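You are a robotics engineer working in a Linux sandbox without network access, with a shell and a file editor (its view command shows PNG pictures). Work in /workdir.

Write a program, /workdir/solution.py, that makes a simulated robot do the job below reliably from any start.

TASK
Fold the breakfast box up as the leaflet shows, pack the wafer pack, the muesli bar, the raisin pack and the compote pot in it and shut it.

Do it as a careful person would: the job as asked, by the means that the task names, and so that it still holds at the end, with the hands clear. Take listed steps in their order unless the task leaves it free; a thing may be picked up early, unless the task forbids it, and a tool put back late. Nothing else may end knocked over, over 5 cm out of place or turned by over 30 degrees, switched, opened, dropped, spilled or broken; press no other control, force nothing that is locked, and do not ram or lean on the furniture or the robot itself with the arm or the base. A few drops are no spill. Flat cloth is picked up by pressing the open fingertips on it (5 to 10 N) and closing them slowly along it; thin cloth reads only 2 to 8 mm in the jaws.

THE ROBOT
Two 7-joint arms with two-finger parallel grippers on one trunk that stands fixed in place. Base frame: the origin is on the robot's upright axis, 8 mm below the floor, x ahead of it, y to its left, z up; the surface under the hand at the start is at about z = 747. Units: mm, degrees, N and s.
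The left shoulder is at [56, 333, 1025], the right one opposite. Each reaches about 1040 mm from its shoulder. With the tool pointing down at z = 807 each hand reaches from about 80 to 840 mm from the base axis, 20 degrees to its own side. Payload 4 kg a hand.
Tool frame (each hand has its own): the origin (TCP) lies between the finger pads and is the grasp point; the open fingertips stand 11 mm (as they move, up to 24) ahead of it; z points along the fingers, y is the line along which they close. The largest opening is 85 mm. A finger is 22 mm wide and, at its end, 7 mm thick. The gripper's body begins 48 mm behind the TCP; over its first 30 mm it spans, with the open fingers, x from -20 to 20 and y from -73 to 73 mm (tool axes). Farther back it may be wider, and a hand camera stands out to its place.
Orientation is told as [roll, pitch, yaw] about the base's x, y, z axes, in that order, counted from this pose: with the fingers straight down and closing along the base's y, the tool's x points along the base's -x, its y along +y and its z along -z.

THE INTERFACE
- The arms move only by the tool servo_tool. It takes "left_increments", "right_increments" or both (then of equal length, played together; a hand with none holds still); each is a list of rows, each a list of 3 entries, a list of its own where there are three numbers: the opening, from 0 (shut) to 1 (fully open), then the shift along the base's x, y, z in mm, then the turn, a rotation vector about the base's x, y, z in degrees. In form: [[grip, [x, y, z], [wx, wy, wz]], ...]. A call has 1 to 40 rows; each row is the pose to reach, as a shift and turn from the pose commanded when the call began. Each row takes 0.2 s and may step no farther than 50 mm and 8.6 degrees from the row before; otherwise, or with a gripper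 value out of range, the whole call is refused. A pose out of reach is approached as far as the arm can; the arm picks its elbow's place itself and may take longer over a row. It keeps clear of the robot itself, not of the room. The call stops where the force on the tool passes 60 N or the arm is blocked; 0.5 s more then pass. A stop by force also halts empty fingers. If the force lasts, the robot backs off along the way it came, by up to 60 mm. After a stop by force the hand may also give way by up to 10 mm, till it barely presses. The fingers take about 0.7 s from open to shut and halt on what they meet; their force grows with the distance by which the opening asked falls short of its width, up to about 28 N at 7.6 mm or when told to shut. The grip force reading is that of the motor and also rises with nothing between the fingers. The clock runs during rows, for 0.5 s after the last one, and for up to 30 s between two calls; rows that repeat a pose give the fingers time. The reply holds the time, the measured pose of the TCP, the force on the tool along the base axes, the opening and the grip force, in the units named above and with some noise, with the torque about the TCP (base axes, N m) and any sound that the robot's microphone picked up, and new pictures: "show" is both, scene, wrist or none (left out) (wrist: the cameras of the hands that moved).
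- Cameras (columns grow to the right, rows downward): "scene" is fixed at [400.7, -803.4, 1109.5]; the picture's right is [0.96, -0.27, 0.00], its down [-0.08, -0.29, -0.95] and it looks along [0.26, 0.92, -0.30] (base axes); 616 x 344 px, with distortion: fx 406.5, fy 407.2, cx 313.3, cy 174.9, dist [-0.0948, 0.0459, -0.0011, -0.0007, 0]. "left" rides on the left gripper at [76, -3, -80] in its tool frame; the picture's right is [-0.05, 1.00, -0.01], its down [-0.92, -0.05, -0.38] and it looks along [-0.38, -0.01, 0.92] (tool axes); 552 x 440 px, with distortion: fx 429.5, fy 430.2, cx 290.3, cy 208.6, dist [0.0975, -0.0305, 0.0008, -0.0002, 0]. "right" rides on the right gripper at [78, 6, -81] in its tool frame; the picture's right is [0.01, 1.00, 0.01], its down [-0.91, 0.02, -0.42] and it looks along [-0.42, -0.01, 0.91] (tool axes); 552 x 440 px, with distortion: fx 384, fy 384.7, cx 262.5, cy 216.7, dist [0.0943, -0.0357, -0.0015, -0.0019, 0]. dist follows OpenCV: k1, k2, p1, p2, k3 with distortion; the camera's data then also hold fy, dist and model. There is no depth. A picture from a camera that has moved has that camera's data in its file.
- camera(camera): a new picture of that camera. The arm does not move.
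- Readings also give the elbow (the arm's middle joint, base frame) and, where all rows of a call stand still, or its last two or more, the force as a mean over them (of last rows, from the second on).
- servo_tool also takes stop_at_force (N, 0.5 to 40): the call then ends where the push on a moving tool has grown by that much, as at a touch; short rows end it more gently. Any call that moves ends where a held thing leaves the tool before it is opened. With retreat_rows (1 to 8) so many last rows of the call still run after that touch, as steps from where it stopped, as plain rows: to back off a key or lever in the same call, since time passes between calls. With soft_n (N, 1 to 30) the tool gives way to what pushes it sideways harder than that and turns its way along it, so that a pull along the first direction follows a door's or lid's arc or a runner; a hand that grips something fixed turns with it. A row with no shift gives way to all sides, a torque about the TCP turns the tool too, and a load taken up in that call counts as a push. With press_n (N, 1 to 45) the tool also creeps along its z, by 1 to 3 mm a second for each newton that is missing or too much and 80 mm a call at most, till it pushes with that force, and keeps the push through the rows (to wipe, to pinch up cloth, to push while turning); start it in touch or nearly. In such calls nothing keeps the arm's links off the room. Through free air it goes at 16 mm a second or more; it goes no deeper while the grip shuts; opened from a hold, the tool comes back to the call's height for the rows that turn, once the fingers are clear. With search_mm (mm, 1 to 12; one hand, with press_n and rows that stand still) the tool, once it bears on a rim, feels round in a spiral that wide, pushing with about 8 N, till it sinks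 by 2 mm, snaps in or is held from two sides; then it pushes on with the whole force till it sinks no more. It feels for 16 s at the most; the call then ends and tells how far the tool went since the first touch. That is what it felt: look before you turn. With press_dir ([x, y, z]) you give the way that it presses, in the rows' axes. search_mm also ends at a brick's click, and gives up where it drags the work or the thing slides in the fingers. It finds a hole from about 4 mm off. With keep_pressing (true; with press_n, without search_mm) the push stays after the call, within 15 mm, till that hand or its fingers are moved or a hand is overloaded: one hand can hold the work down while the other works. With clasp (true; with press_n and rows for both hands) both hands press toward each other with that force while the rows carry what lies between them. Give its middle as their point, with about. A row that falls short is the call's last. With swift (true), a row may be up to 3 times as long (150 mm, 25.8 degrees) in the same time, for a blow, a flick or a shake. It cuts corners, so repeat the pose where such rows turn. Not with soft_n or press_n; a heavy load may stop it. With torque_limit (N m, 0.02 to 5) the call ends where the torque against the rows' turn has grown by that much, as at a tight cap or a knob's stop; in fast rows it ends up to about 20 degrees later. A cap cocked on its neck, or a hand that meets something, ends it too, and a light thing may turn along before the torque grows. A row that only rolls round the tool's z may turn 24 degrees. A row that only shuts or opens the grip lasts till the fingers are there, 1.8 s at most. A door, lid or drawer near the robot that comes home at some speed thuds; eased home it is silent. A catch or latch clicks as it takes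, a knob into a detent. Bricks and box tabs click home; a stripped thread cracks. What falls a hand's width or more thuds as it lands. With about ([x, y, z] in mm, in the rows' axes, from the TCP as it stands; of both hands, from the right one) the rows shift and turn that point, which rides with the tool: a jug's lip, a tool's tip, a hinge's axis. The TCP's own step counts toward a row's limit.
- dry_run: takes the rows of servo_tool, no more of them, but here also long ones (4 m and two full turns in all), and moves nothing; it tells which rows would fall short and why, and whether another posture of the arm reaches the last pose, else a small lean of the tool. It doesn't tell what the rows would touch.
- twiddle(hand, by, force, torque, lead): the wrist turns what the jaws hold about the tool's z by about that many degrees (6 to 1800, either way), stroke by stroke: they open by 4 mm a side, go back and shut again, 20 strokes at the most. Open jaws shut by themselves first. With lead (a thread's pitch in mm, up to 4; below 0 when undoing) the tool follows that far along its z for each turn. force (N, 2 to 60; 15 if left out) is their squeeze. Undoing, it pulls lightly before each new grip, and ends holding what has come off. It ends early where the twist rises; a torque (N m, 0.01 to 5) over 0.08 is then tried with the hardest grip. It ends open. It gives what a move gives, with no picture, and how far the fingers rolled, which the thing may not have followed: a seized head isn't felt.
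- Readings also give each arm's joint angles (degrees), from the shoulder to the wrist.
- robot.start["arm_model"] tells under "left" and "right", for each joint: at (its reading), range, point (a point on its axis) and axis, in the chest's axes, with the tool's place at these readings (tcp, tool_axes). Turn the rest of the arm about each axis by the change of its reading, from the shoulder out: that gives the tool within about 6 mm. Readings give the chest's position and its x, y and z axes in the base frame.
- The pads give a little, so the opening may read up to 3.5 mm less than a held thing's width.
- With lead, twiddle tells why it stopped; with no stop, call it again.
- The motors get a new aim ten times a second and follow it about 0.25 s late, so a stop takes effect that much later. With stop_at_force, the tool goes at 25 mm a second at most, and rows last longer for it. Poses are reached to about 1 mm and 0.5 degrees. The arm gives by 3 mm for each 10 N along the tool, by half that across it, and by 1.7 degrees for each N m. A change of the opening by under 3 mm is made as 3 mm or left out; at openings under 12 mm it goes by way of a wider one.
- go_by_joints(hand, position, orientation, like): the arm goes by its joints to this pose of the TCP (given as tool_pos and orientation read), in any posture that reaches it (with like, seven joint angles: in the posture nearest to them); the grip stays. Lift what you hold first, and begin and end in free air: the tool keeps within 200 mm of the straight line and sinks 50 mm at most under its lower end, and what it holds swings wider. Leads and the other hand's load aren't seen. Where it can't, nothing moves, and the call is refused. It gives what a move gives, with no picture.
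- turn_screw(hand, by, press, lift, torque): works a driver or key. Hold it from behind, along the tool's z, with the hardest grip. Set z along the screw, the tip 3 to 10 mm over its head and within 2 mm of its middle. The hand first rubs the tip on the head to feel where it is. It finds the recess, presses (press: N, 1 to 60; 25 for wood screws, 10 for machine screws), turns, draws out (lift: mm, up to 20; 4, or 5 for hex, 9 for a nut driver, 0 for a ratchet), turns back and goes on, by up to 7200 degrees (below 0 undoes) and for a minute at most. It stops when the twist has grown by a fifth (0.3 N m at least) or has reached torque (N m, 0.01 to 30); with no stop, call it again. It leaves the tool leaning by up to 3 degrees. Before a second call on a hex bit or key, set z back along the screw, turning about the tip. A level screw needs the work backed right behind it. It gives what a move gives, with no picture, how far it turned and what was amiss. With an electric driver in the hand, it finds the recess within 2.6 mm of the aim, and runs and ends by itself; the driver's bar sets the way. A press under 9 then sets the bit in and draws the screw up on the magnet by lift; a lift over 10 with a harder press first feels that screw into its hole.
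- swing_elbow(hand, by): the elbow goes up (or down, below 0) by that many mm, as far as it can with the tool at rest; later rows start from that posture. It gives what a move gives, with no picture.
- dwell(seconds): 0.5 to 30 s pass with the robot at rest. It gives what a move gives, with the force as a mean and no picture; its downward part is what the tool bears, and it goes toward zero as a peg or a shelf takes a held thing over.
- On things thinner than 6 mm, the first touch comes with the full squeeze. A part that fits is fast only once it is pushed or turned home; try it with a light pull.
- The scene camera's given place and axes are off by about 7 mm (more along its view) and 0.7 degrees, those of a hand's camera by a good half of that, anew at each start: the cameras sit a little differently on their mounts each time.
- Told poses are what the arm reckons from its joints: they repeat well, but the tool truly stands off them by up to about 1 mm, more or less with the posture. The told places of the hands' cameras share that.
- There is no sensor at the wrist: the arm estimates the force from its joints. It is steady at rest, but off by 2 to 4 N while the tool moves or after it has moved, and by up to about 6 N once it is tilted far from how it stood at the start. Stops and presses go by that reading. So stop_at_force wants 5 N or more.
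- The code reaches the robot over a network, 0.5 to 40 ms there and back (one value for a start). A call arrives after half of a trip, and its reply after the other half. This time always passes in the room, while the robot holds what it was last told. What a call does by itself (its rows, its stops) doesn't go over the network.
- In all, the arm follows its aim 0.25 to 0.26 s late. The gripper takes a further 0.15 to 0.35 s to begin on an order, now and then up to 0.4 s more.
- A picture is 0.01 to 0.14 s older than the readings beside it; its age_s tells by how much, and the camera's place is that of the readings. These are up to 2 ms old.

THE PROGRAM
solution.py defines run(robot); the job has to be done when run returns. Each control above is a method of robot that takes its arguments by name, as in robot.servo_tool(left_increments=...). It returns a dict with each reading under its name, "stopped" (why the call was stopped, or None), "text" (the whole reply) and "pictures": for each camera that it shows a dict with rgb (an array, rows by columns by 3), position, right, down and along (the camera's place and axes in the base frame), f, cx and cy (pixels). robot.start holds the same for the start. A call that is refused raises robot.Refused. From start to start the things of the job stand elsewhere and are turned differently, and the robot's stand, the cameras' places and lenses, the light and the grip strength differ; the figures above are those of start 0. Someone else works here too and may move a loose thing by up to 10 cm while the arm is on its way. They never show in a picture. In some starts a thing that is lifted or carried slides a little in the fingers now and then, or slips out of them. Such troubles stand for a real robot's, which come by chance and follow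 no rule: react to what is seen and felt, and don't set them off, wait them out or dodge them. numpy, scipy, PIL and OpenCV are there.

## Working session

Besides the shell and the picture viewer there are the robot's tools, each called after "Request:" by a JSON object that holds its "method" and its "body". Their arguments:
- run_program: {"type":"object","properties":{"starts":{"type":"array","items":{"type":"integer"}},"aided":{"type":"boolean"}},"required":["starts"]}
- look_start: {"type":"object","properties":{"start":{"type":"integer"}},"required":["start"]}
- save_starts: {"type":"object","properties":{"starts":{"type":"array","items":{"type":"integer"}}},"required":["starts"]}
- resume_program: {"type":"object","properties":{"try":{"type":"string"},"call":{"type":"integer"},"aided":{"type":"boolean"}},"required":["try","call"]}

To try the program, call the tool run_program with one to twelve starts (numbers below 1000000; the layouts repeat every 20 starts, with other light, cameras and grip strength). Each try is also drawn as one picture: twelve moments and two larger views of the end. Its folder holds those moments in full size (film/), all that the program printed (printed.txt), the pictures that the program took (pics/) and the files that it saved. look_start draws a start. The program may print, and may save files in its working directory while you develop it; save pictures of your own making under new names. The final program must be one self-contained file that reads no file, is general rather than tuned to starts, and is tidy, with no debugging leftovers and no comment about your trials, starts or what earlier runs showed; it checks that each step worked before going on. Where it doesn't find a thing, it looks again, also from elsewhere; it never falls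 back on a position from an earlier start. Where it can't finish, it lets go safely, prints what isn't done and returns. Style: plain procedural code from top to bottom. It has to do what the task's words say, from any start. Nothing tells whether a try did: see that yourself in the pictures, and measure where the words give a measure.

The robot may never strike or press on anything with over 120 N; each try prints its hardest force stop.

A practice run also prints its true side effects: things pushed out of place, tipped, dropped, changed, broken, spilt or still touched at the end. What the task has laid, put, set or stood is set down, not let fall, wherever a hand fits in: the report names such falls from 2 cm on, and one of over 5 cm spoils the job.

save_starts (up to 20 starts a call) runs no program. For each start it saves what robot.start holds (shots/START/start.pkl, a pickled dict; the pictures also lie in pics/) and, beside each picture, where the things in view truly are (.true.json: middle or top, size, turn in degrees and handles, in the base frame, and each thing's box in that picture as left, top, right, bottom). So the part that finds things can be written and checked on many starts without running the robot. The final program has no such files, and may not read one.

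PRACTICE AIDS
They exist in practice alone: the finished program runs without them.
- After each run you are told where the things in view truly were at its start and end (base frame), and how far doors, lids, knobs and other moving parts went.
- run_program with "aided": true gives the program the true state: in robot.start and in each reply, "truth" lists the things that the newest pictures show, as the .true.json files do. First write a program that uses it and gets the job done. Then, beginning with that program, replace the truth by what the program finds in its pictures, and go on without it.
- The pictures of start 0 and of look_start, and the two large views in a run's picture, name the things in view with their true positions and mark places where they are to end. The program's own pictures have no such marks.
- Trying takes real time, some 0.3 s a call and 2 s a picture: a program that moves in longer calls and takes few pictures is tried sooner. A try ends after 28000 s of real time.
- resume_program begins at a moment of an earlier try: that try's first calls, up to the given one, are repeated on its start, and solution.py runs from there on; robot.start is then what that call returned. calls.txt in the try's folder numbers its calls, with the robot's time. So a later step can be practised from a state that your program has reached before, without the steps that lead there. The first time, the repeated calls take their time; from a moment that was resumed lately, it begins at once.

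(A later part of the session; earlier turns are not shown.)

```bash
cd /workdir && cat dev/j1.py
```

```text
# ---------------------------------------------------------------- poses

def lean(degrees):
    """The tool's z, in the box frame, of a hand that leans that far toward the front."""
    return -np.array([0, np.sin(np.radians(degrees)), np.cos(np.radians(degrees))])


def tips_at(point, z=-W, x=U, opening=0.0):
    """The pose with the middle between the fingertips at point; all in the box frame."""
    axes = tool_axes(S["axes"] @ z, S["axes"] @ x)
    return world(point) - axes[:, 2] * tip_reach(opening), axes, opening


def corner_at(point, way, z=-W, x=U, opening=0.0):
    """The pose whose fingertips reach just as low as point, and just as far along way."""
    tcp, axes, _ = tips_at(point, z, x, opening)
    corners = np.array([(a * 11, b * (7 + opening / 2), 0) for a in (-1, 1) for b in (-1, 1)]) @ axes.T
    way = S["axes"] @ way
    return tcp - way * (corners @ way).max() - W * corners[:, 2].min(), axes, opening


def forced(hand, pose, force):
    return pushing(hand, pose, S["axes"] @ np.asarray(force, float))


def jaws_at(end, v, w, tilt, opening, force=(0, 0, 0), finger=0):
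    """The hand of that end, leaning outward, with its outer finger (1), inner finger (-1) or middle (0) at v, w."""
    z = lean(end * tilt)
    middle = np.array([0, v, w]) - end * finger * np.cross(U, z) * opening / 2
    return forced(S[ENDS[end]], tips_at(middle, z, U, opening), force)


def upright(yaw=0.0, pitch=0.0, roll=0.0):
    """Tool axes with the fingers down and, at yaw 0, the camera on the side away from the robot."""
    return rot(W, yaw) @ rot(V, -pitch) @ rot(U, roll) @ np.diag([1.0, -1.0, -1.0])


def looking(hand, target, distance, axes):
    pic, (tcp, tool) = S["start"]["pictures"][hand], told_pose(S["start"], hand)
    sight = (np.array(pic["position"]) + distance * np.array(pic["along"]) - tcp) @ tool
    return np.asarray(target, float) - axes @ sight, axes, 85.0


def raised(pose, by, opening=None):
    return pose[0] + by * W, pose[1], pose[2] if opening is None else opening


def shoulder(hand):
    return np.array(S["start"]["chest position"]) + S["start"]["arm_model"][hand]["point"][1]


def in_reach(hand, pose):
    return 255 < np.linalg.norm(pose[0] - WRIST * pose[1][:, 2] - shoulder(hand)) < 712


def true_up(hand):
    """In free air: makes up for what stops and presses have shifted the robot's own aim."""
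    aim, (tcp, axes) = S["cmd"][hand], told_pose(S["last"], hand)
    if np.linalg.norm(tcp - aim[0]) > 2 or Rot.from_matrix(axes @ aim[1].T).magnitude() > 0.017:
        resync(hand)
        move({hand: aim})


def travel(hand, pose, clear, **options):
    """Goes to pose, keeping the TCP at least clear above the table on the way. False if it was stopped."""
    here = S["cmd"][hand]
    way = [raised(p, max(0, S["table"] + clear - p[0][2])) for p in (here, pose)]
    near = np.linalg.norm((here[0] - pose[0])[:2]) < 40
    if move({hand: [pose] if near else way + [pose]}, **{"step": 42, "turn": 8.4, **options})["stopped"]:
        return False
    true_up(hand)
    return True


def stand_back(*hands):
    move({h: [raised(S["cmd"][h], max(0, S["table"] + 260 - S["cmd"][h][0][2])),
              (np.array([460, 1.45 * shoulder(h)[1], S["table"] + 300]), upright(), 85.0)] for h in hands}, step=42, turn=8.4)


# ---------------------------------------------------------------- looking round

def look_round():
    """Pictures of the whole work top, from several places high above it."""
    pics = []
    stand_back(*HANDS)
    for x, y, distance, pitch in ((560, 520, 520, 20), (760, 230, 600, 45), (480, 230, 570, 10)):
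        move({h: looking(h, [x, y * np.sign(shoulder(h)[1]), S["table"]], distance, upright(0, pitch)) for h in HANDS}, step=42, turn=8.4)
        pics += [take(h) for h in HANDS]
    stand_back(*HANDS)
    return pics


def feel_table(hand):
    """The table's height, by a touch on the middle of the blank."""
    travel(hand, tips_at([0, -70, 22]), 120)
    if not move({hand: tips_at([0, -70, -15])}, step=2, stop_at_force=8)["stopped"]:
        raise RuntimeError("the table wasn't felt")
    height = S["cmd"][hand][0][2] - tip_reach(0) - 2.4
    move({hand: tips_at([0, -70, 60])})
    return height


def survey():
    for hand in HANDS:
        pose = (np.array([460, 1.2 * shoulder(hand)[1], 1060]), upright(), 85.0)
        jump(hand, pose, easy_posture(hand, pose))
    for _ in range(3):
        pics = look_round()
        learn_table_tint(pics)
        set_box(560, 0, 0)
        search_box(pics, range(0, 360, 5))
        if fit_box(pics, cameras=HANDS, height=True) < 0.4:
            continue
        for end in ENDS:
            hand = S[ENDS[end]]
            for yaw, pitch in ((-80, 10), (0, 20), (80, 10)):
                move({hand: looking(hand, world([0, 115 * end - 75, 0]), 400, upright(yaw, pitch))}, step=42, turn=8.4)
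                pics.append(take(hand))
            stand_back(hand)
        if fit_box(pics, cameras=HANDS, height=True) > 0.6:
            break
    else:
        raise RuntimeError("the flat box wasn't found")
    learn_card_tint(pics[-6:])
    heights = []
    for hand in HANDS:
        if in_reach(hand, tips_at([0, -70, 100])):
            heights.append(feel_table(hand))
            stand_back(hand)
    S["table"] = min(heights, default=S["table"])
    set_box(*S["box"])
    fit_box(pics, cameras=HANDS, searches=(5, 3))
    pics = [corrected(p) for p in pics]
    map_table(pics)
    for name in FOOD:
        spot_food(pics, name)
    for name in FOOD:
        if name not in S["food"]:
            find_food(name)


# ---------------------------------------------------------------- handling the food

def spot_food(pics, name):
    """Notes where these pictures show the food; gives the places that might be it, the likeliest first, if they don't."""
    fits = sorted((fit_food(pics, name, spot, 60) for spot in colour_spots(pics, name)), key=lambda f: -f[1])
    if fits and fits[0][1] > 0.7:
        S["food"][name] = fits[0][0]
    return [place for place, fit in fits if fit > 0.15]


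def close_up(name, place):
    hand, target = HANDS[int(place[1] < 0)], np.array([*place[:2], S["table"]])
    out = (target - shoulder(hand))[:2]
    for yaw, pitch in ((0, np.clip((np.linalg.norm(out) - 350) / 8, 0, 45)), (30, 45)):
        if name not in S["food"]:
            travel(hand, looking(hand, target, 400, upright(np.degrees(np.arctan2(out[1], out[0])) + yaw, pitch)), 260)
            spot_food([take(hand)], name)
    stand_back(hand)


def find_food(name):
    """Looks where the food was last seen, then all over the table."""
    stand_back(*HANDS)
    places = [S["food"].pop(name)] if name in S["food"] else []
    for _ in range(3):
        for place in places:
            if name not in S["food"]:
                close_up(name, place)
        if name in S["food"]:
            return
        places = spot_food(look_round(), name)
    raise RuntimeError(f"the {name} wasn't found")


def obstacles(but):
    """Points on all that stands up from the table: the other food and the raised panels."""
    points = [np.zeros((1, 3))]
    rings = [np.split(food_corners(n, p), 2)[1] for n, p in S["food"].items() if n != but]
    for ring in rings + [world(np.split(c, 2)[1]) for c in folded(S["angles"]).values()]:
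        rim = np.vstack(np.linspace(ring, np.roll(ring, -1, 0), 80 // len(ring)))
        points += [rim, (rim + ring.mean(0)) / 2]
    points = np.vstack(points)
    return points[np.abs(points[:, 2] - S["table"]) > 5]


def clearance(pose, points):
    """The least distance from the hand (fingers, knuckles, body, camera) to these points."""
    tcp, axes, opening = pose
    local = (points - tcp) @ axes
    local[:, 1] = np.abs(local[:, 1])
    tip, half = tip_reach(opening), opening / 2
    low = np.array([(-11, half, tip - 40), (-20, -half - 31, -75), (-50, -50, -WRIST), (40, -60, -130)])
    high = np.array([(11, half + 13, tip), (20, half + 31, tip - 40), (50, 50, -70), (110, 60, -65)])
    out = np.maximum(low - local[:, None], local[:, None] - high)
    return (np.linalg.norm(np.maximum(out, 0), axis=2) + np.minimum(out.max(2), 0)).min()


def choose_grasp(name, for_box):
    """The hand and its open pose round the food; for_box, only across its width and nearly upright. None if it's hemmed in."""
    x, y, yaw, length, width, height = S["food"][name]
    turns = [(t, width) for t in range(0, 360, 15 if name == POT else 180)]
    turns += [(t, length) for t in (90, 270) if length < 72 and name != POT and not for_box]
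    points, best = obstacles(name), (-np.inf, None, None)
    for turn, across in turns:
        heading = (yaw + turn + 180) % 360 - 180
        for pitch in (0, 10, -10, 20) + (() if for_box else (30, 40, 48)) if abs(heading) < 115 else ():
            for roll, shift, play in [(0, s, p) for s in ((0, -18, 18) if length > 80 else (0,)) for p in (16, 8)] + [(8, 0, 16), (-8, 0, 16)]:
                axes, opening = upright(heading, pitch, roll), min(85, across + play)
                tips = np.array([x, y, S["table"] + 6 + 0.15 * abs(pitch) + 0.3 * abs(roll)]) + rot(W, heading)[:, 0] * (shift + 0.12 * pitch)
                pose = (tips - axes[:, 2] * tip_reach(across), axes, opening)
                hands = [h for h in HANDS if in_reach(h, pose) and in_reach(h, raised(pose, 70))]
                score = play / 4 - 0.15 * abs(pitch) - 0.4 * abs(roll) - 0.12 * abs(shift) - 0.01 * abs(heading) - (across > width)
                if hands and score > best[0]:
                    gap = clearance(pose, points)
                    score += 2 * min(gap - 5, 0) + 0.2 * min(clearance(pose, S["fence"]) - 15, 0)
                    hand = S["front"] if S["front"] in hands and y * shoulder(S["front"])[1] > 0 else hands[-1 if S["front"] == "left" else 0]
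                    best = max(best, (score if gap > 0 else -np.inf, hand, pose), key=lambda b: b[0])
    return best[1:]


def held_width(name, pose):
    corners = food_corners(name, S["food"][name])
    return np.ptp(corners @ unit(pose[1][:, 1] * [1, 1, 0]))


def carry_height():
    """How high the TCP has to be for a held food to pass over everything."""
    return max(26, np.vstack(list(folded(S["angles"]).values()))[:, 2].max()) + 45


def squeeze(hand, name, width):
    """Shuts the jaws on a food bit by bit, till they just hold it. They open in between, as they make no smaller change than 3 mm."""
    tcp, axes, _ = S["cmd"][hand]
    step, enough = (0.3, 0.9) if name == WAFERS else (0.6, 2.2)
    for opening in np.arange(width + 1.8, width - 5, -step):
        move({hand: (tcp, axes, opening + 4.5)}, hold=1)
        move({hand: (tcp, axes, opening)}, hold=2)
        if grip_force(hand) > enough:
            return True
    return False


def grips(hand):
    return grip_force(hand) > 0.5


def grip_force(hand):
    return np.mean([S["robot"].dwell(seconds=0.5)[hand + "_grip_force"] for _ in range(4)])


def pick_up(name, for_box):
    """Takes the food and lifts it a little. Gives the hand and the pose that it took it in, or None if no grasp fits."""
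    for _ in range(8):
        hand, pose = choose_grasp(name, for_box)
        if hand is None:
            return None
        travel(hand, raised(pose, 70, 85.0), carry_height())
        before = S["food"][name]
        place, fit = fit_food([take(hand)], name, before, 30)
        if fit < 0.6:
            find_food(name)
            continue
        S["food"][name] = place
        turn = 0 if name == POT else (place[2] - before[2] + 90) % 180 - 90
        if np.linalg.norm(place[:2] - before[:2]) > 6 or abs(turn) > 5:
            continue
        pose = moved_with(pose, before, place, turn)
        move({hand: raised(pose, 28)}, step=15)
        move({hand: pose}, step=5, stop_at_force=6)
        if S["cmd"][hand][0][2] - pose[0][2] < 5 and squeeze(hand, name, held_width(name, pose)):
            pose = S["cmd"][hand]
            if not move({hand: raised(pose, 12)}, step=6, carrying=True)["stopped"] and grips(hand):
                S["held"] = hand
                return hand, pose
        release(hand)
        find_food(name)
    raise RuntimeError(f"the {name} couldn't be picked up")


def moved_with(pose, origin, goal, turn):
    """The pose after what it holds has gone from origin to goal and turned about the upright."""
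    origin, goal = np.array([*origin[:2], 0]), np.array([*goal[:2], 0])
    return goal + rot(W, turn) @ (pose[0] - origin), rot(W, turn) @ pose[1], pose[2]


def release(hand):
    pose = (*S["cmd"][hand][:2], min(85, max(S["last"][hand + "_opening"] + 9, S["cmd"][hand][2])))
    move({hand: pose}, hold=2)
    S["held"] = None
    move({hand: raised(pose, 70)}, step=15)


def set_down(name, hand, grasp, goal, heading, floor=0.0):
    """Carries the held food to goal, the tool's x toward heading, and lowers it till it stands. False if it got lost or stuck."""
    turn = heading - np.degrees(np.arctan2(grasp[1][1, 0], grasp[1][0, 0]))
    pose = raised(moved_with(grasp, S["food"][name], goal, turn), floor)
    if not (travel(hand, raised(pose, 32), carry_height(), step=30, turn=7, carrying=True) and grips(hand)):
        S["food"][name][:2] = S["cmd"][hand][0][:2]
        return False
    move({hand: raised(pose, -1)}, step=5, stop_at_force=6, carrying=True)
    S["food"][name][:3] = *goal[:2], S["food"][name][2] + turn
    return S["cmd"][hand][0][2] - pose[0][2] < 12


# ---------------------------------------------------------------- making room

def footprint(box, rectangles):
    """A map of these rectangles (u from, to, v from, to) with the box at that place."""
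    here = S["box"]
    set_box(*box)
    rings = [to_map(world([(u, v, 0) for u in r[:2] for v in r[2:]])) for r in rectangles]
    set_box(*here)
    return draw_solids(S["top"].shape, rings).astype(np.uint8)


def work_place():
    """Where the box is best folded: square to the robot, on the table, clear of what stands behind it and in reach of both hands."""
    y, yaw = (100, 0) if S["front"] == "left" else (-100, 180)
    behind = (S["top"] == 0) & S["inside"]

    def cost(x):
        overhang = (footprint((x, y, yaw), [(-108, 0, -300, 150)]) & ~S["inside"]).sum()
        return overhang + (footprint((x, y, yaw), [(0, 230, -300, 150)]) & behind).sum() + 2 * abs(x - 480)

    return np.array([min(range(400, 556, 5), key=cost), y, S["box"][2] + (yaw - S["box"][2] + 180) % 360 - 180])


def park(name):
    """Moves the food to the nearest free spot out of the way."""
    for _ in range(4):
        taken = pick_up(name, False)
        if taken is None:
            return False
        hand, grasp = taken
        others = draw_solids(S["top"].shape, [to_map(food_corners(n, p)) for n, p in S["food"].items() if n != name])
        room = cv2.distanceTransform((S["top"] & ~S["busy"] & (others == 0)).astype(np.uint8), cv2.DIST_L2, 5) * MAP_CELL
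        grid = level_grid(MAP_CORNER + MAP_HALF, MAP_HALF, MAP_CELL, 0)[..., :2]
        far = np.linalg.norm(grid - shoulder(hand)[:2], axis=2)
        cost = np.linalg.norm(grid - S["food"][name][:2], axis=2) + 20 * np.maximum(66 - room, 0) + 20 * np.maximum(np.abs(far - 500) - 160, 0)
        stands = set_down(name, hand, grasp, grid[np.unravel_index(cost.argmin(), cost.shape)], 0)
        put_by(hand)
        stand_back(hand)
        if stands:
            return True
        find_food(name)
    raise RuntimeError(f"the {name} couldn't be moved out of the way")


def put_by(hand):
    """Lets go; what the hand may still hold is first lowered onto whatever is under it."""
    pose = S["cmd"][hand]
    above = pose[0][2] - S["table"] - tip_reach(pose[2]) - 6
    if above > 10 and grips(hand):
        move({hand: raised(pose, -above)}, step=5, stop_at_force=8)
    release(hand)


def make_room():
    goal = S["goal"] = work_place()
    S["busy"] = footprint(goal, [(-200, 200, -380, 230), (-70, 130, -480, 320)]) > 0
    for box in np.linspace(S["box"], goal, 12):
        S["busy"] |= footprint(box, [(-165, 165, -310, 160), (-110, 110, -362, 215)]) > 0
    for _ in range(4):
        waiting = [n for n, p in S["food"].items() if (draw_solids(S["top"].shape, [to_map(food_corners(n, p))]) * S["busy"]).any()]
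        if all([park(name) for name in waiting]):
            return
    raise RuntimeError("the food round the box couldn't be moved out of the way")


def slide_blank():
    """Both hands press their fingertips on the blank, as far apart as they can reach, and draw it to the work place."""
    def spot(end, v, w):
        return corner_at([0, v, w], 0 * V, lean(8 * end) + 0.15 * U)

    def spots(w):
        return {S[ENDS[end]]: spot(end, apart[end], w) for end in ENDS}

    for attempt in range(6):
        look_at_box(-1, -130)
        here, miss = S["box"], S["box"] - S["goal"]
        miss[2] = (miss[2] + 180) % 360 - 180
        if np.linalg.norm(miss[:2]) < 10 + 3 * attempt and abs(miss[2]) < 2 + attempt:
            return
        apart = {end: next((v for v in places if in_reach(S[ENDS[end]], spot(end, v, 110))), -80 + 90 * end)
                 for end, places in ((1, (165, 110, 50)), (-1, (-320, -270, -210)))}
        for hand, pose in spots(14).items():
            travel(hand, pose, 120)
        first, ways = spots(2.5), {h: [] for h in HANDS}
        move({h: pushing(h, first[h], -28 * W) for h in HANDS}, step=5)
        for box in np.linspace(here, here - miss, 9)[1:]:
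            set_box(*box)
            for hand, pose in spots(2.5).items():
                ways[hand].append(pushing(hand, pose, 12 * unit(pose[0] - first[hand][0]) - 28 * W))
        move(ways, step=10, turn=3)
        move({h: [spots(4)[h], spots(14)[h], spots(110)[h]] for h in HANDS})
    raise RuntimeError("the box couldn't be drawn into reach")
```

```bash
cd /workdir && cat dev/j2.py; cat dev/shim.py; cat M; cat G; cat dev/ed.py
```

```text
# ---------------------------------------------------------------- folding

def look_at_box(end, v, *crease):
    """The hand of that end looks at the box about v, and the box frame is set anew. Gives the picture.
    crease: a panel that was just bent, with the least and the most angle that it may stand at."""
    hand = S[ENDS[end]]

    def fits():
        for searches in ((14, 6), (6, 3)):
            if crease:
                measure(pic, *crease)
            share = fit_box([pic], searches=searches)
        return share > 0.45

    for attempt in range(5):
        z = lean(end * (20, 8)[attempt % 2]) + 0.15 * U
        travel(hand, looking(hand, world([0, v, 20]), 400 + 25 * attempt, tips_at([0, 0, 0], z)[1]), 130)
        pic, box, angles = take(hand), S["box"], dict(S["angles"])
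        if fits():
            return pic
        set_box(*box)
        S["angles"] = dict(angles)
        search_box([pic], box[2] + np.arange(-45, 46, 3))
        if np.linalg.norm(S["box"][:2] - box[:2]) > 200 or not fits():
            set_box(*box)
            S["angles"] = angles
    raise RuntimeError("the box was lost from sight")


def angle_of(name, least, most, end, v):
    look_at_box(end, v, name, least, most)
    return S["angles"][name]


def hold(end, v, force, tilt=25):
    """The hand of that end pins the card to the table at v; the other hand then sees where it lies."""
    hand, z = S[ENDS[end]], lean(end * tilt)
    for _ in range(3):
        spot, above = world([0, v, 0]), tips_at([0, v, 12], z)
        travel(hand, above, 130, step=30)
        pressed = forced(hand, tips_at([0, v, 2.5], z), -force * W)
        S["pinning"], S["hold"] = (hand, pressed, above), (end, v, force, tilt)
        stopped = move({hand: [tips_at([0, v, 3], z), pressed]}, step=8)["stopped"]
        move({hand: S["cmd"][hand]}, hold=3, press_n=force, press_dir=[0, 0, -1], keep_pressing=True)
        look_at_box(-end, v - 60 * end)
        if not stopped and np.linalg.norm(world([0, v, 0]) - spot) < 10:
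            return
        lift_off(120)
        look_at_box(-end, v - 60 * end)
    raise RuntimeError("the box couldn't be held down")


def lift_off(by):
    hand, pressed, above = S.pop("pinning")
    S["cmd"][hand] = pressed
    move({hand: raised(above, 8)}, step=15)
    true_up(hand)
    move({hand: raised(above, by)})


def keep_hold():
    """Pins the card anew if the holding hand has been knocked off it."""
    if S["last"][S["pinning"][0] + "_contact_force"][2] < 15:
        lift_off(110)
        look_at_box(*S["hold"][:2])
        hold(*S["hold"])


def unhold(end, v):
    lift_off(110)
    look_at_box(end, v + 60 * end)


def raise_edge(hand, hinge, out, along, radius, x, push, lift, rest=0.0, shut=True):
    """Lifts a flat panel by its cut edge: two fingertips press on that edge and step down it in turn as it rises."""
    def at(finger, angle, below, n, up, rise, ahead, opening=36, off=0):
        closing = unit(along * 42 + W * rise - out * ahead)
        facing = unit((out - closing * (out @ closing)) * [1, 1, 0])
        facing = unit(facing - closing * (facing @ closing))
        z = np.cross(closing, facing)
        edge = hinge + (radius + off) * np.cos(np.radians(angle)) * out + (radius * np.sin(np.radians(angle)) - below) * W
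        middle = edge + 21 * finger * along + 11 * facing - closing * finger * (opening / 2 + 3)
        return forced(hand, tips_at(middle, -z * np.sign(z[2]), facing * np.sign(facing @ x), opening), up * W - n * out)

    step = np.degrees(np.arcsin(7 / radius))
    if rest < step:
        travel(hand, at(1, 0, -8, 0, 0, -1, 5, off=10), 115, step=30)
        move({hand: [at(1, 0, 0, 0, -3, -1, 5, off=8), at(1, 0, 0.5, 0, -4, -1, 5), at(1, 0, 0.5, push, -4, -1, 5)]}, step=5)
        move({hand: [at(1, step, 0, push, lift / 2, 7, 5), at(1, step, 0, push, lift / 2, 7, 0),
                     at(-1, step, 7, 0.8 * push, lift / 2, 7, -5)]}, step=4, turn=3)
    else:
        travel(hand, at(-1, min(rest, 40), 7, 0, 0, 7, -5, off=20), 115, step=30)
    arc = [(a, k) for a, k in ((14, 1), (22, 1), (30, 0.7), (38, 0.35), (47, 0)) if a > min(rest, 40)]
    move({hand: [at(-1, a, 7, 0.7 * push, lift, 7 * k, -5 * k, 36 * k if shut else 36) for a, k in arc]}, step=radius / 7)


def crease(end, name, middle, along, x, wanted, wait):
    """Raises a panel and bends it on so far that it springs back to about the wanted angle."""
    hand, (_, out, place, outline) = S[ENDS[end]], PANELS[name]
    radius = (np.array(outline) @ out[:2]).max() - place
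    hinge, top, rest = out * place + middle, wanted / 0.72 + 31, 0.0

    def at(angle, force, r=radius - 10):
        turn = rot(np.cross(out, W), angle)
        point = hinge - 34 * along + 1.5 * W + turn @ (r * out - 1.5 * W)
        return forced(hand, corner_at(point, -out, 0.17 * along - W, x), force * turn @ W)

    for _ in range(4):
        keep_hold()
        raise_edge(hand, hinge, out, along, radius, x, 15, 3, rest)
        move({hand: [at(a, 6) for a in np.linspace(60, top, 6)]}, step=12)
        S["robot"].dwell(seconds=wait)
        clear = at(0.4 * top, 0, radius + 5)
        move({hand: [at(a, 0) for a in np.linspace(top - 20, 0.5 * top, 4)] + [clear, raised(clear, 50)]}, step=20)
        S["angles"].update({ear: -13 for ear, (parent, *_) in PANELS.items() if parent == name})
        rest = angle_of(name, 0, wanted + 14, end, hinge[1] + 45 * end)
        if rest > wanted - 10:
            return
        top = min(175, top + (wanted - rest) * (rest > wanted / 2))
    raise RuntimeError(f"the {name} of the box wouldn't stay up")


def fold_ear(end, side):
    """The finger starts low and rises as it goes round: the side wall mustn't tip in, or the ear's corner jams on the floor."""
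    hand, name, z = S[ENDS[end]], f"{SIDES[side]} {ENDS[end]} ear", lean(8 * end)

    def at(angle, gap=0):
        turn = rot(np.cross(side * U, W), 90) @ rot(np.cross(end * V, W), angle)
        face, hinge = turn @ W, [side * 97, end * 83.2, np.interp(angle, [0, 90], [11, 27])]
        point = hinge + turn @ (np.interp(angle, [50, 100], [48, 40]) * end * V)
        return tips_at(point - face * (1.5 + gap + 11 * abs(face[0]) + 10 * abs(face[1])), z)

    for _ in range(3):
        keep_hold()
        travel(hand, at(-60, 8), 120, step=30)
        if move({hand: [at(a) for a in np.linspace(-45, 155, 14)]}, step=15, stop_at_force=16)["stopped"]:
            move({hand: [at(10, 8), raised(at(10, 8), 75)]}, step=20)
        else:
            S["robot"].dwell(seconds=3)
            move({hand: [at(135), at(110, 8), raised(at(110, 8), 65)]}, step=20)
        if angle_of(name, -30, 110, end, 60 * end) > 65:
            return
    raise RuntimeError(f"the {name} of the box wouldn't stay in")


def fold_sides_and_ears():
    hold(-1, -15, 42)
    crease(1, "far side", 6 * V, -V, U, 88, 4)
    unhold(-1, -15)
    hold(1, 15, 42)
    crease(-1, "near side", -6 * V, V, U, 88, 4)
    lift_off(8)
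    hold(1, 45, 35)
    fold_ear(-1, 1)
    fold_ear(-1, -1)
    unhold(1, 45)
    hold(-1, -68, 38, 32)
    fold_ear(1, -1)
    fold_ear(1, 1)


def right_sides():
    hand = S["front"]
    for side in SIDES:
        way = [forced(hand, corner_at([side * u, 55, w], -side * U, lean(10)), -side * n * U)
               for u, w, n in ((120, 40, 0), (97, 40, 4), (110, 42, 0), (110, 95, 0))]
        travel(hand, way[0], 125, step=30)
        move({hand: way[1:] + [tips_at([0, 110, 100], lean(10))]})


def raise_front_wall():
    """Bends the front wall up far enough for a finger to get under it."""
    hand, rest = S["front"], 0.0
    for _ in range(4):
        keep_hold()
        raise_edge(hand, 86.6 * V, V, U, 109.7, V, 12, 1.5, rest, shut=False)
        move({hand: [corner_at(86.6 * V + rot(U, a) @ (100 * V), -V, x=V, opening=36) for a in (54, 64)]}, step=15, hold=3)
        move({hand: corner_at([0, 205, 85], -V, x=V, opening=36)})
        rest = angle_of("front wall", 0, 45, 1, 50)
        if rest > 15:
            return
    raise RuntimeError("the front wall couldn't be raised")


def roll_front_wall():
    """Creases the wall's top in the fork of the fingers, stands the wall up, rolls it over the ears and pinches the tabs home."""
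    hand = S["front"]

    def outer(v, w, tilt, opening, force=(0, 0, 0)):
        return jaws_at(1, v, w, tilt, opening, force, finger=1)

    def behind_wall(angle, tilt, opening):
        turn = rot(U, angle)
        return outer(*([0, 86.6, 1.5] + turn @ [0, 47, 0] + 1.5 * turn[2, 1] * V)[1:], tilt, opening, 5 * turn @ W)

    travel(hand, outer(210, 80, 40, 50), 130)
    move({hand: outer(204, 22, 40, 50)})
    move({hand: [outer(170, 24, 40, 50), outer(128, 31, 40, 50), outer(128, 31, 40, 28), outer(128.5, 30.5, 40, 6)]}, step=15, hold=1)
    move({hand: [jaws_at(1, 131, 28, 20, 6), jaws_at(1, 135, 24, 0, 6), jaws_at(1, 138, 14, -40, 6, (0, 2, -6))]}, step=15)
    S["robot"].dwell(seconds=3)
    move({hand: [jaws_at(1, 140, 26, 15, 6), jaws_at(1, 146, 28, 25, 45), outer(150, 10, 45, 85)]}, step=15)
    move({hand: [behind_wall(a, tilt, 85) for a, tilt in ((10, 45), (30, 52), (50, 60), (70, 66), (88, 66))]}, step=12)
    move({hand: [behind_wall(89, 68, opening) for opening in range(82, 45, -4)]}, hold=1)
    move({hand: [outer(89, 47, 40, 47, (0, -2, -3)), outer(89, 45, 15, 46, -8 * W), outer(89, 42, 0, 44, -8 * W)]}, turn=5)
    for w, opening in ((29, 37), (22, 26), (3, 27)):
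        move({hand: outer(88.5, w, 0, opening, -opening / 6 * W)}, step=4, hold=1)
    move({hand: [outer(88.5, 3, 0, 18, -4 * W), jaws_at(1, 83.2, 3, 0, 0, -4 * W)]}, step=3, hold=2)
    for push in (9, 16, 22):
        pinched = move({hand: jaws_at(1, 83.2, 3, 0, 0, (0, push, -6))}, step=2, hold=4)[hand + "_opening"]
        if pinched < 11:
            break
    move({hand: [jaws_at(1, 83.2, 3, 0, 0), jaws_at(1, 83.2, 8, 0, 30)]}, hold=4)
    move({hand: [jaws_at(1, 83.2, 75, 0, 30), jaws_at(1, 82, 70, 0, 0)]}, hold=3)
    move({hand: [jaws_at(1, 82, 57, 0, 0), jaws_at(1, 82, 56, 0, 0, -20 * W)]}, step=4)
    move({hand: jaws_at(1, 82, 110, 0, 0)})
    if not 6 < pinched < 12:
        raise RuntimeError("the front wall's tabs didn't go into their slots")
    S["locked"] = ["front wall", "wall top", "inner wall", "far side", "near side", "far front ear", "near front ear"]
    S["angles"].update(dict.fromkeys(S["locked"], 89.7))


def fold_front_wall():
    right_sides()
    raise_front_wall()
    roll_front_wall()
    look_at_box(1, 40)
    unhold(-1, -68)


def fold_wings_and_flap():
    look_at_box(-1, -260)
    hold(1, -200, 42, 20)
    crease(-1, "flap", 0 * U, U, -V, 50, 0.5)
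    for side in SIDES.values():
        crease(-1, side + " wing", -236 * V, V, U, 98, 4)
    unhold(1, -200)


def raise_lid():
    """Lifts the lid by its flap, then gets under it and stands the back wall up."""
    hand = S["back"]

    def on_flap(wall, opening, depth):
        angles = np.cumsum([wall, 0.3 * wall, S["angles"]["flap"] - 0.4 * wall])
        lengths = np.array([53, 163, depth])
        return jaws_at(-1, -86.6 - lengths @ np.cos(np.radians(angles)), 1.5 + lengths @ np.sin(np.radians(angles)), 90 - angles[2], opening)

    hold(1, 0, 30, 15)
    for _ in range(3):
        travel(hand, on_flap(0, 34, 110), 130)
        move({hand: on_flap(0, 34, 22)}, step=20)
        if move({hand: on_flap(0, 0, 20)}, hold=2)[hand + "_opening"] > 1.5:
            break
        move({hand: [on_flap(0, 34, 22), on_flap(0, 34, 110)]}, step=10)
        angle_of("flap", 0, 90, -1, -300)
    else:
        raise RuntimeError("the lid couldn't be taken by its flap")
    move({hand: [on_flap(wall, 0, 20) for wall in np.linspace(8, 65, 8)]}, step=20, hold=4)
    move({hand: on_flap(65, 30, 20)}, hold=3)
    move({hand: [on_flap(65, 30, 65), jaws_at(-1, -260, 270, 20, 0), jaws_at(-1, -370, 120, 60, 0), jaws_at(-1, -340, 30, 68, 0)]}, step=25)
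    move({hand: [jaws_at(-1, *(-86.6 * V - rot(U, -a) @ (r * V))[1:], 68, 0) for a, r in ((10, 185), (25, 175), (40, 165), (55, 150))]}, step=20)
    move({hand: jaws_at(-1, -135, 112, 72, 80, finger=-1)}, step=8)
    move({hand: jaws_at(-1, -88.1, 38, 72, 80, 6 * V, finger=1)}, step=8)
    S["robot"].dwell(seconds=5)
    move({hand: [jaws_at(-1, -150, 38, 72, 80, finger=1), jaws_at(-1, -260, 38, 72, 40, finger=1)]}, step=20)
    move({hand: [jaws_at(-1, -330, 70, 65, 40), jaws_at(-1, -340, 250, 30, 85)]})
    S["angles"].update({"back wall": 40, "lid": 8})
    unhold(1, 0)
    if angle_of("back wall", 0, 70, 1, -40) < 25:
        raise RuntimeError("the lid wouldn't stay up")


# ---------------------------------------------------------------- packing and shutting

def see_packed(name):
    """The food's corners in the box frame, as the front hand sees them; None if it isn't where it was put."""
    pic = look_at_box(1, 0)
    place, fit = fit_food([pic], name, S["food"][name], 25, FLOOR)
    if fit < 0.6:
        return None
    S["food"][name] = place
    return in_box(food_corners(name, place))


def shove(name, side):
    """Pushes a long pack toward that side wall, leaving room for the lid's wing."""
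    hand, (_, _, _, _, width, _) = S["front"], S["food"][name]
    corners = in_box(food_corners(name, S["food"][name]))
    start, v = (corners[:, 0] * side).min() - 6, corners[:, 1].mean()
    way = [corner_at([side * u, v, w], side * U, opening=40) for u, w in ((start, 9), (79 - width, 9), (74 - width, 10), (74 - width, 70))]
    travel(hand, way[0], 120, step=30)
    move({hand: way[1:3]}, step=6)
    move({hand: way[3]})
    S["food"][name][:2] = world([side * (79 - width / 2), v, 0])[:2]


def pack(name, side, face):
    """Sets the food in the box: lengthwise toward that side, or else in the middle lane with its outer face at v = face."""
    for _ in range(5):
        look_at_box(1, 0)
        stand_back(*HANDS)
        taken = pick_up(name, True)
        if taken is None:
            if not park(name):
                break
            continue
        hand, grasp = taken
        half = S["food"][name][4] / 2
        lane = (S["food"]["wafer pack"][4] - S["food"]["muesli bar"][4]) / 2
        goal = [side * (53 - half), -4, 0] if side else [lane, face - np.sign(face) * half, 0]
        x = S["axes"] @ (V if side else U)
        stands = set_down(name, hand, grasp, world(goal), np.degrees(np.arctan2(x[1], x[0])), FLOOR)
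        put_by(hand)
        stand_back(hand)
        if stands and see_packed(name) is not None:
            if side:
                shove(name, side)
            return
        find_food(name)
    raise RuntimeError(f"the {name} isn't packed")


def pack_food():
    pack("wafer pack", -1, 0)
    pack("muesli bar", 1, 0)
    pack("compote pot", 0, 44)
    pack("raisin pack", 0, -76)
    for name in FOOD:
        see_packed(name)


def shut_lid():
    """The back hand bends the lid over between its two fingers, while the front hand steadies the box and then tucks the flap in."""
    front, back = S["front"], S["back"]

    def finger(v, w, force=(0, 0, 0)):
        return forced(front, corner_at([0, v, w], -V, lean(42)), force)

    def bending(angle, force=(0, 6, -2)):
        above = 16.5 + 1.5 * np.tan(np.radians(angle / 2))
        return jaws_at(-1, -88.1, 38, 90 - angle + np.degrees(np.arcsin(above * np.sin(np.radians(angle)) / 80)), 80, force, finger=1)

    look_at_box(1, 0)
    move({front: [finger(110, 100), finger(100, 30), finger(88.6, 30)]})
    move({back: [jaws_at(-1, -340, 250, 30, 80), jaws_at(-1, -330, 80, 65, 80), jaws_at(-1, -260, 38, 72, 80, finger=1)]})
    move({back: jaws_at(-1, -125, 38, 72, 80, finger=1)}, step=20)
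    move({back: jaws_at(-1, -88.1, 38, 72, 80, 6 * V, finger=1)}, step=8)
    move({back: [bending(a) for a in (30, 45, 60)]}, turn=4)
    move({front: [finger(115, 40), finger(115, 125), finger(88, 118)]}, step=20)
    move({front: [finger(82, 100, -2 * V), finger(76, 84, -4 * V), finger(67, 72, -6 * V)], back: [bending(a) for a in (62, 66, 70)]}, step=6)
    move({front: finger(71, 59, -7 * V), back: bending(79, (0, 7, -6))}, step=4)
    move({front: [finger(90, 62), finger(95, 105), finger(55, 105)]}, step=15)
    move({front: finger(62, 56, -8 * W), back: bending(88)}, step=6)
    S["robot"].dwell(seconds=5)
    move({front: finger(70, 120), back: jaws_at(-1, -130, 100, 14, 80, finger=1)}, step=10)
    S["angles"].update({"back wall": 88, "lid": 92, "flap": 88})
    S["locked"] = list(PANELS)
    stand_back(back)
    look_at_box(1, 0)
    stand_back(front)


STEPS = [survey, make_room, slide_blank, fold_sides_and_ears, fold_front_wall, fold_wings_and_flap, raise_lid, pack_food, shut_lid]
import pickle, base64, zlib, sys, types, traceback, time
SHORT={'right side':'Rs','left side':'Ls','right front ear':'Rfe','left front ear':'Lfe','right back ear':'Rbe','left back ear':'Lbe','front wall':'Fw','wall top':'Top','inner wall':'In','back wall':'Bw','lid':'Lid','right lid wing':'Rw','left lid wing':'Lw','lid flap':'Fl'}
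D={'calls':0,'truth':{},'shown':{}}
def note(s): open('log.txt','a').write(s+'\n')
def r1(x): return np.round(np.asarray(x,float),1).tolist()
def flat_truth(reply):
    t=reply.get('truth',[])
    return t.get('things',t) if isinstance(t,dict) else t
def true_name(n):
    far,near=('left','right') if S['front']=='left' else ('right','left')
    return 'breakfast box '+n.replace('far',far).replace('near',near).replace('wing','lid wing').replace('flap','lid flap')
def where():
    f=sys._getframe(2); out=[]
    while f and f.f_code.co_name!='run':
        if not f.f_code.co_name.startswith(('_','<')) and f.f_code.co_name not in('move','take','travel','call','fits','angle_of'): out.append(f'{f.f_code.co_name}:{f.f_lineno-f.f_code.co_firstlineno}')
        f=f.f_back
    return '<'.join(out[:2])
def changes(T):
    s=''
    for n,k in SHORT.items():
        t=T.get('breakfast box '+n)
        if t and abs(t['now']-D['shown'].get(k,0))>1.5: s+=f" {k}={t['now']:.0f}"; D['shown'][k]=t['now']
    b=T.get('breakfast box')
    if b and 'box' in S: s+=f" box{r1(in_box(b['centre'])-[0,0,1.5])} {(b['yaw']-S['box'][2])%360-180:.1f}"+(f" tilt{b['tilt']}" if b.get('tilt') else '')
    return s
def _wrap(robot):
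    ns=types.SimpleNamespace(start=robot.start,Refused=robot.Refused)
    for name in ('servo_tool','camera','dry_run','go_by_joints','dwell','swing_elbow'):
        def call(_n=name,**kw):
            r=getattr(robot,_n)(**kw); D['calls']+=1
            if _n=='servo_tool' and 'left the tool' in (r['stopped'] or ''): note('!h '+where()+' '+r['stopped'][:200])
            if _n=='camera':
                D['new']={t['name']:t for t in flat_truth(r)}; D['truth'].update(D['new'])
            return r
        setattr(ns,name,call)
    return ns
_move,_take,_fit_box,_fit_food=move,take,fit_box,fit_food
def move(paths,**k):
    r=_move(paths,**k); w=where(); s=f"m {w} c{D['calls']} t={r['time']:.0f}"
    if 'box' in S:
        for h in paths:
            p,a=told_pose(r,h); s+=f" {h[0]}{r1(in_box(p+a[:,2]*tip_reach(min(85,r[h+'_opening']))))} F{np.round(np.array(r[h+'_contact_force'])@S['axes']).astype(int).tolist()} o{r[h+'_opening']} g{r[h+'_grip_force']:.0f}"
    if WATCH and any(x in w for x in WATCH):
        T={}
        for c in ('scene',*paths): S['robot'].camera(camera=c); T.update(D['new'])
        s+=changes(T)
    note(s)
    for l in r['text'].split('\n'):
        if 'reach' in l or 'stopped in' in l or 'heard' in l: note(f'!! {w} '+l[:170])
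    return r
def take(camera):
    if D.get('aided'):
        for c in ('scene',*HANDS):
            if c!=camera and 'look_at_box' in where() and EXTRA: S['robot'].camera(camera=c)
    p=_take(camera)
    if EXTRA and 'look_at_box' in where():
        for n in PANELS:
            t=D['truth'].get(true_name(n),{}).get('now')
            if t is not None and (abs(t)>2 or n in S['angles']): S['angles'][n]=t
    with open('takes.pkl','ab') as f:
        pickle.dump(dict(call=D['calls'],where=where(),camera=camera,truth=dict(D['truth']),new=list(D['new']),last={k:v for k,v in S['last'].items() if k not in('pictures','truth','text','arm_model')},
            pic={k:v for k,v in p.items() if k in('f','fy','cx','cy','dist','told')},png=cv2.imencode('.png',p['rgb'])[1],S={k:S[k] for k in ('box','table','angles','locked','fix','grey','brown','food') if k in S}),f)
    return p
def fit_box(pics,*a,**k):
    q=_fit_box(pics,*a,**k)
    if k.get('searches')!=(14,6): note(f"b {where()} c{D['calls']} q={q:.2f} {r1(S['box'])}"+changes(D['truth']))
    return q
def fit_food(pics,name,*a,**k):
    pl,q=_fit_food(pics,name,*a,**k); t=D['truth'].get(name)
    if pl is not None and (q>.5 or 'spot' not in where()): note(f"f {where()} c{D['calls']} {name[:6]} q={q:.2f} {np.round(pl[:5]).astype(int).tolist()} uv{r1(in_box([*pl[:2],0])[:2])}"+(f" err {r1(pl[:2]-t['centre'][:2])} w{pl[4]-t['size'][1]:.1f}" if t else ''))
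    return pl,q
_angle_of=angle_of
def angle_of(name,*a):
    v=_angle_of(name,*a); t=D['truth'].get(true_name(name),{}).get('now')
    note(f"a {where()} c{D['calls']} {name} {v:.0f} true {t}"); return v
def run(robot):
    robot=_wrap(robot); begin(robot); first=0; D['aided']='truth' in robot.start
    D['truth'].update({t['name']:t for t in flat_truth(robot.start)})
    steps=[f if callable(f) else f[0] for f in STEPS]
    if RESUME:
        st=pickle.loads(zlib.decompress(base64.b64decode(RESUME[1]))); D['calls']=st.pop('calls'); S.update(st); names=[f.__name__ for f in steps]; first=names.index(RESUME[0])+1 if RESUME[0] in names else 0
        set_box(*S['box'])
        if S.pop('stale',0): [resync(h) for h in HANDS]
    for f in steps[first:]:
        try: f()
        except Exception as e:
            note('XX '+f.__name__+' '+(repr(e) if isinstance(e,RuntimeError) else traceback.format_exc()[-700:])); return
        S['last']=robot.dwell(seconds=0.5)
        st={k:v for k,v in S.items() if k not in('robot','last')}; st['calls']=D['calls']
        st['start']={**S['start'],'pictures':{c:{k:v for k,v in p.items() if k!='rgb'} for c,p in S['start']['pictures'].items()}}
        open(f'state_{f.__name__}.pkl','wb').write(zlib.compress(pickle.dumps(st)))
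        note(f"== {f.__name__} c{D['calls']} t={S['last']['time']:.0f}")
        if f.__name__==UNTIL: break
#!/usr/bin/env python3
# M [-r run stage] [-t run call] [-u stage] [-w fn,fn] [-x] [-e x1] [--final]
import glob,base64,pickle,argparse,zlib
a=argparse.ArgumentParser(); a.add_argument('-r',nargs=2); a.add_argument('-t',nargs=2); a.add_argument('-u'); a.add_argument('-e'); a.add_argument('-w',default=''); a.add_argument('-x',action='store_true'); a.add_argument('--final',action='store_true'); a=a.parse_args()
src='\n\n\n'.join(open(f'/workdir/dev/{f}.py').read().strip('\n') for f in ['core','see','j1','j2']+([] if a.final else ['shim'])+([a.e] if a.e else []))+'\n'
res=None
if a.r:
    d=glob.glob(f'/workdir/runs/{a.r[0]}')[0]; st=pickle.loads(zlib.decompress(open(f'{d}/state_{a.r[1]}.pkl','rb').read()))
    if a.t:
        with open(f'/workdir/runs/{a.t[0]}/takes.pkl','rb') as f:
            while True:
                try: t=pickle.load(f)
                except EOFError: break
                if t['call']>int(a.t[1]): break
        st.update(t['S']); st['calls']=int(a.t[1]); st['stale']=True
    res=(a.r[1],base64.b64encode(zlib.compress(pickle.dumps(st))).decode()); print('try',d.split('/')[-1],'call',st['calls'])
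if not a.final: src+=f'RESUME={res!r}\nUNTIL={a.u!r}\nWATCH={[w for w in a.w.split(",") if w]!r}\nEXTRA={a.x}\n'
compile(src,'solution.py','exec'); open('/workdir/solution.py','w').write(src)
#!/bin/bash
# G pattern [run] : grep logs of the last (or given) run
r=${2:-$(ls /workdir/runs | sort -n | tail -1 | cut -d_ -f1)}
for d in $(ls -d /workdir/runs/${r} /workdir/runs/${r}_* 2>/dev/null| sort -V); do echo "# $(basename $d)"; grep -E "$1" $d/log.txt | cut -c1-${WD:-170}; done
import re
def sub(f,a,b):
    p=f'/workdir/dev/{f}.py'; s=open(p).read(); assert s.count(a)==1,(f,a,s.count(a)); open(p,'w').write(s.replace(a,b))
def put(f,text,before=None):
    """replace (or insert before) whole top-level functions"""
    p=f'/workdir/dev/{f}.py'; s=open(p).read()
    for part in re.split(r'\n\n\n(?=def )',text.strip('\n')):
        name=re.match(r'def (\w+)',part).group(1)
        m=re.search(r'^def '+name+r'\(.*?(?=\n\n\n|\n?\Z)',s,re.S|re.M)
        if m: s=s[:m.start()]+part+s[m.end():]
        elif before: i=s.index('def '+before+'('); s=s[:i]+part+'\n\n\n'+s[i:]
        else: s=s.rstrip('\n')+'\n\n\n'+part+'\n'
    open(p,'w').write(s)
def drop(f,name):
    p=f'/workdir/dev/{f}.py'; s=open(p).read(); s,n=re.subn(r'^def '+name+r'\(.*?(\n\n\n|\n?\Z)','',s,1,re.S|re.M); assert n; open(p,'w').write(s)
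```

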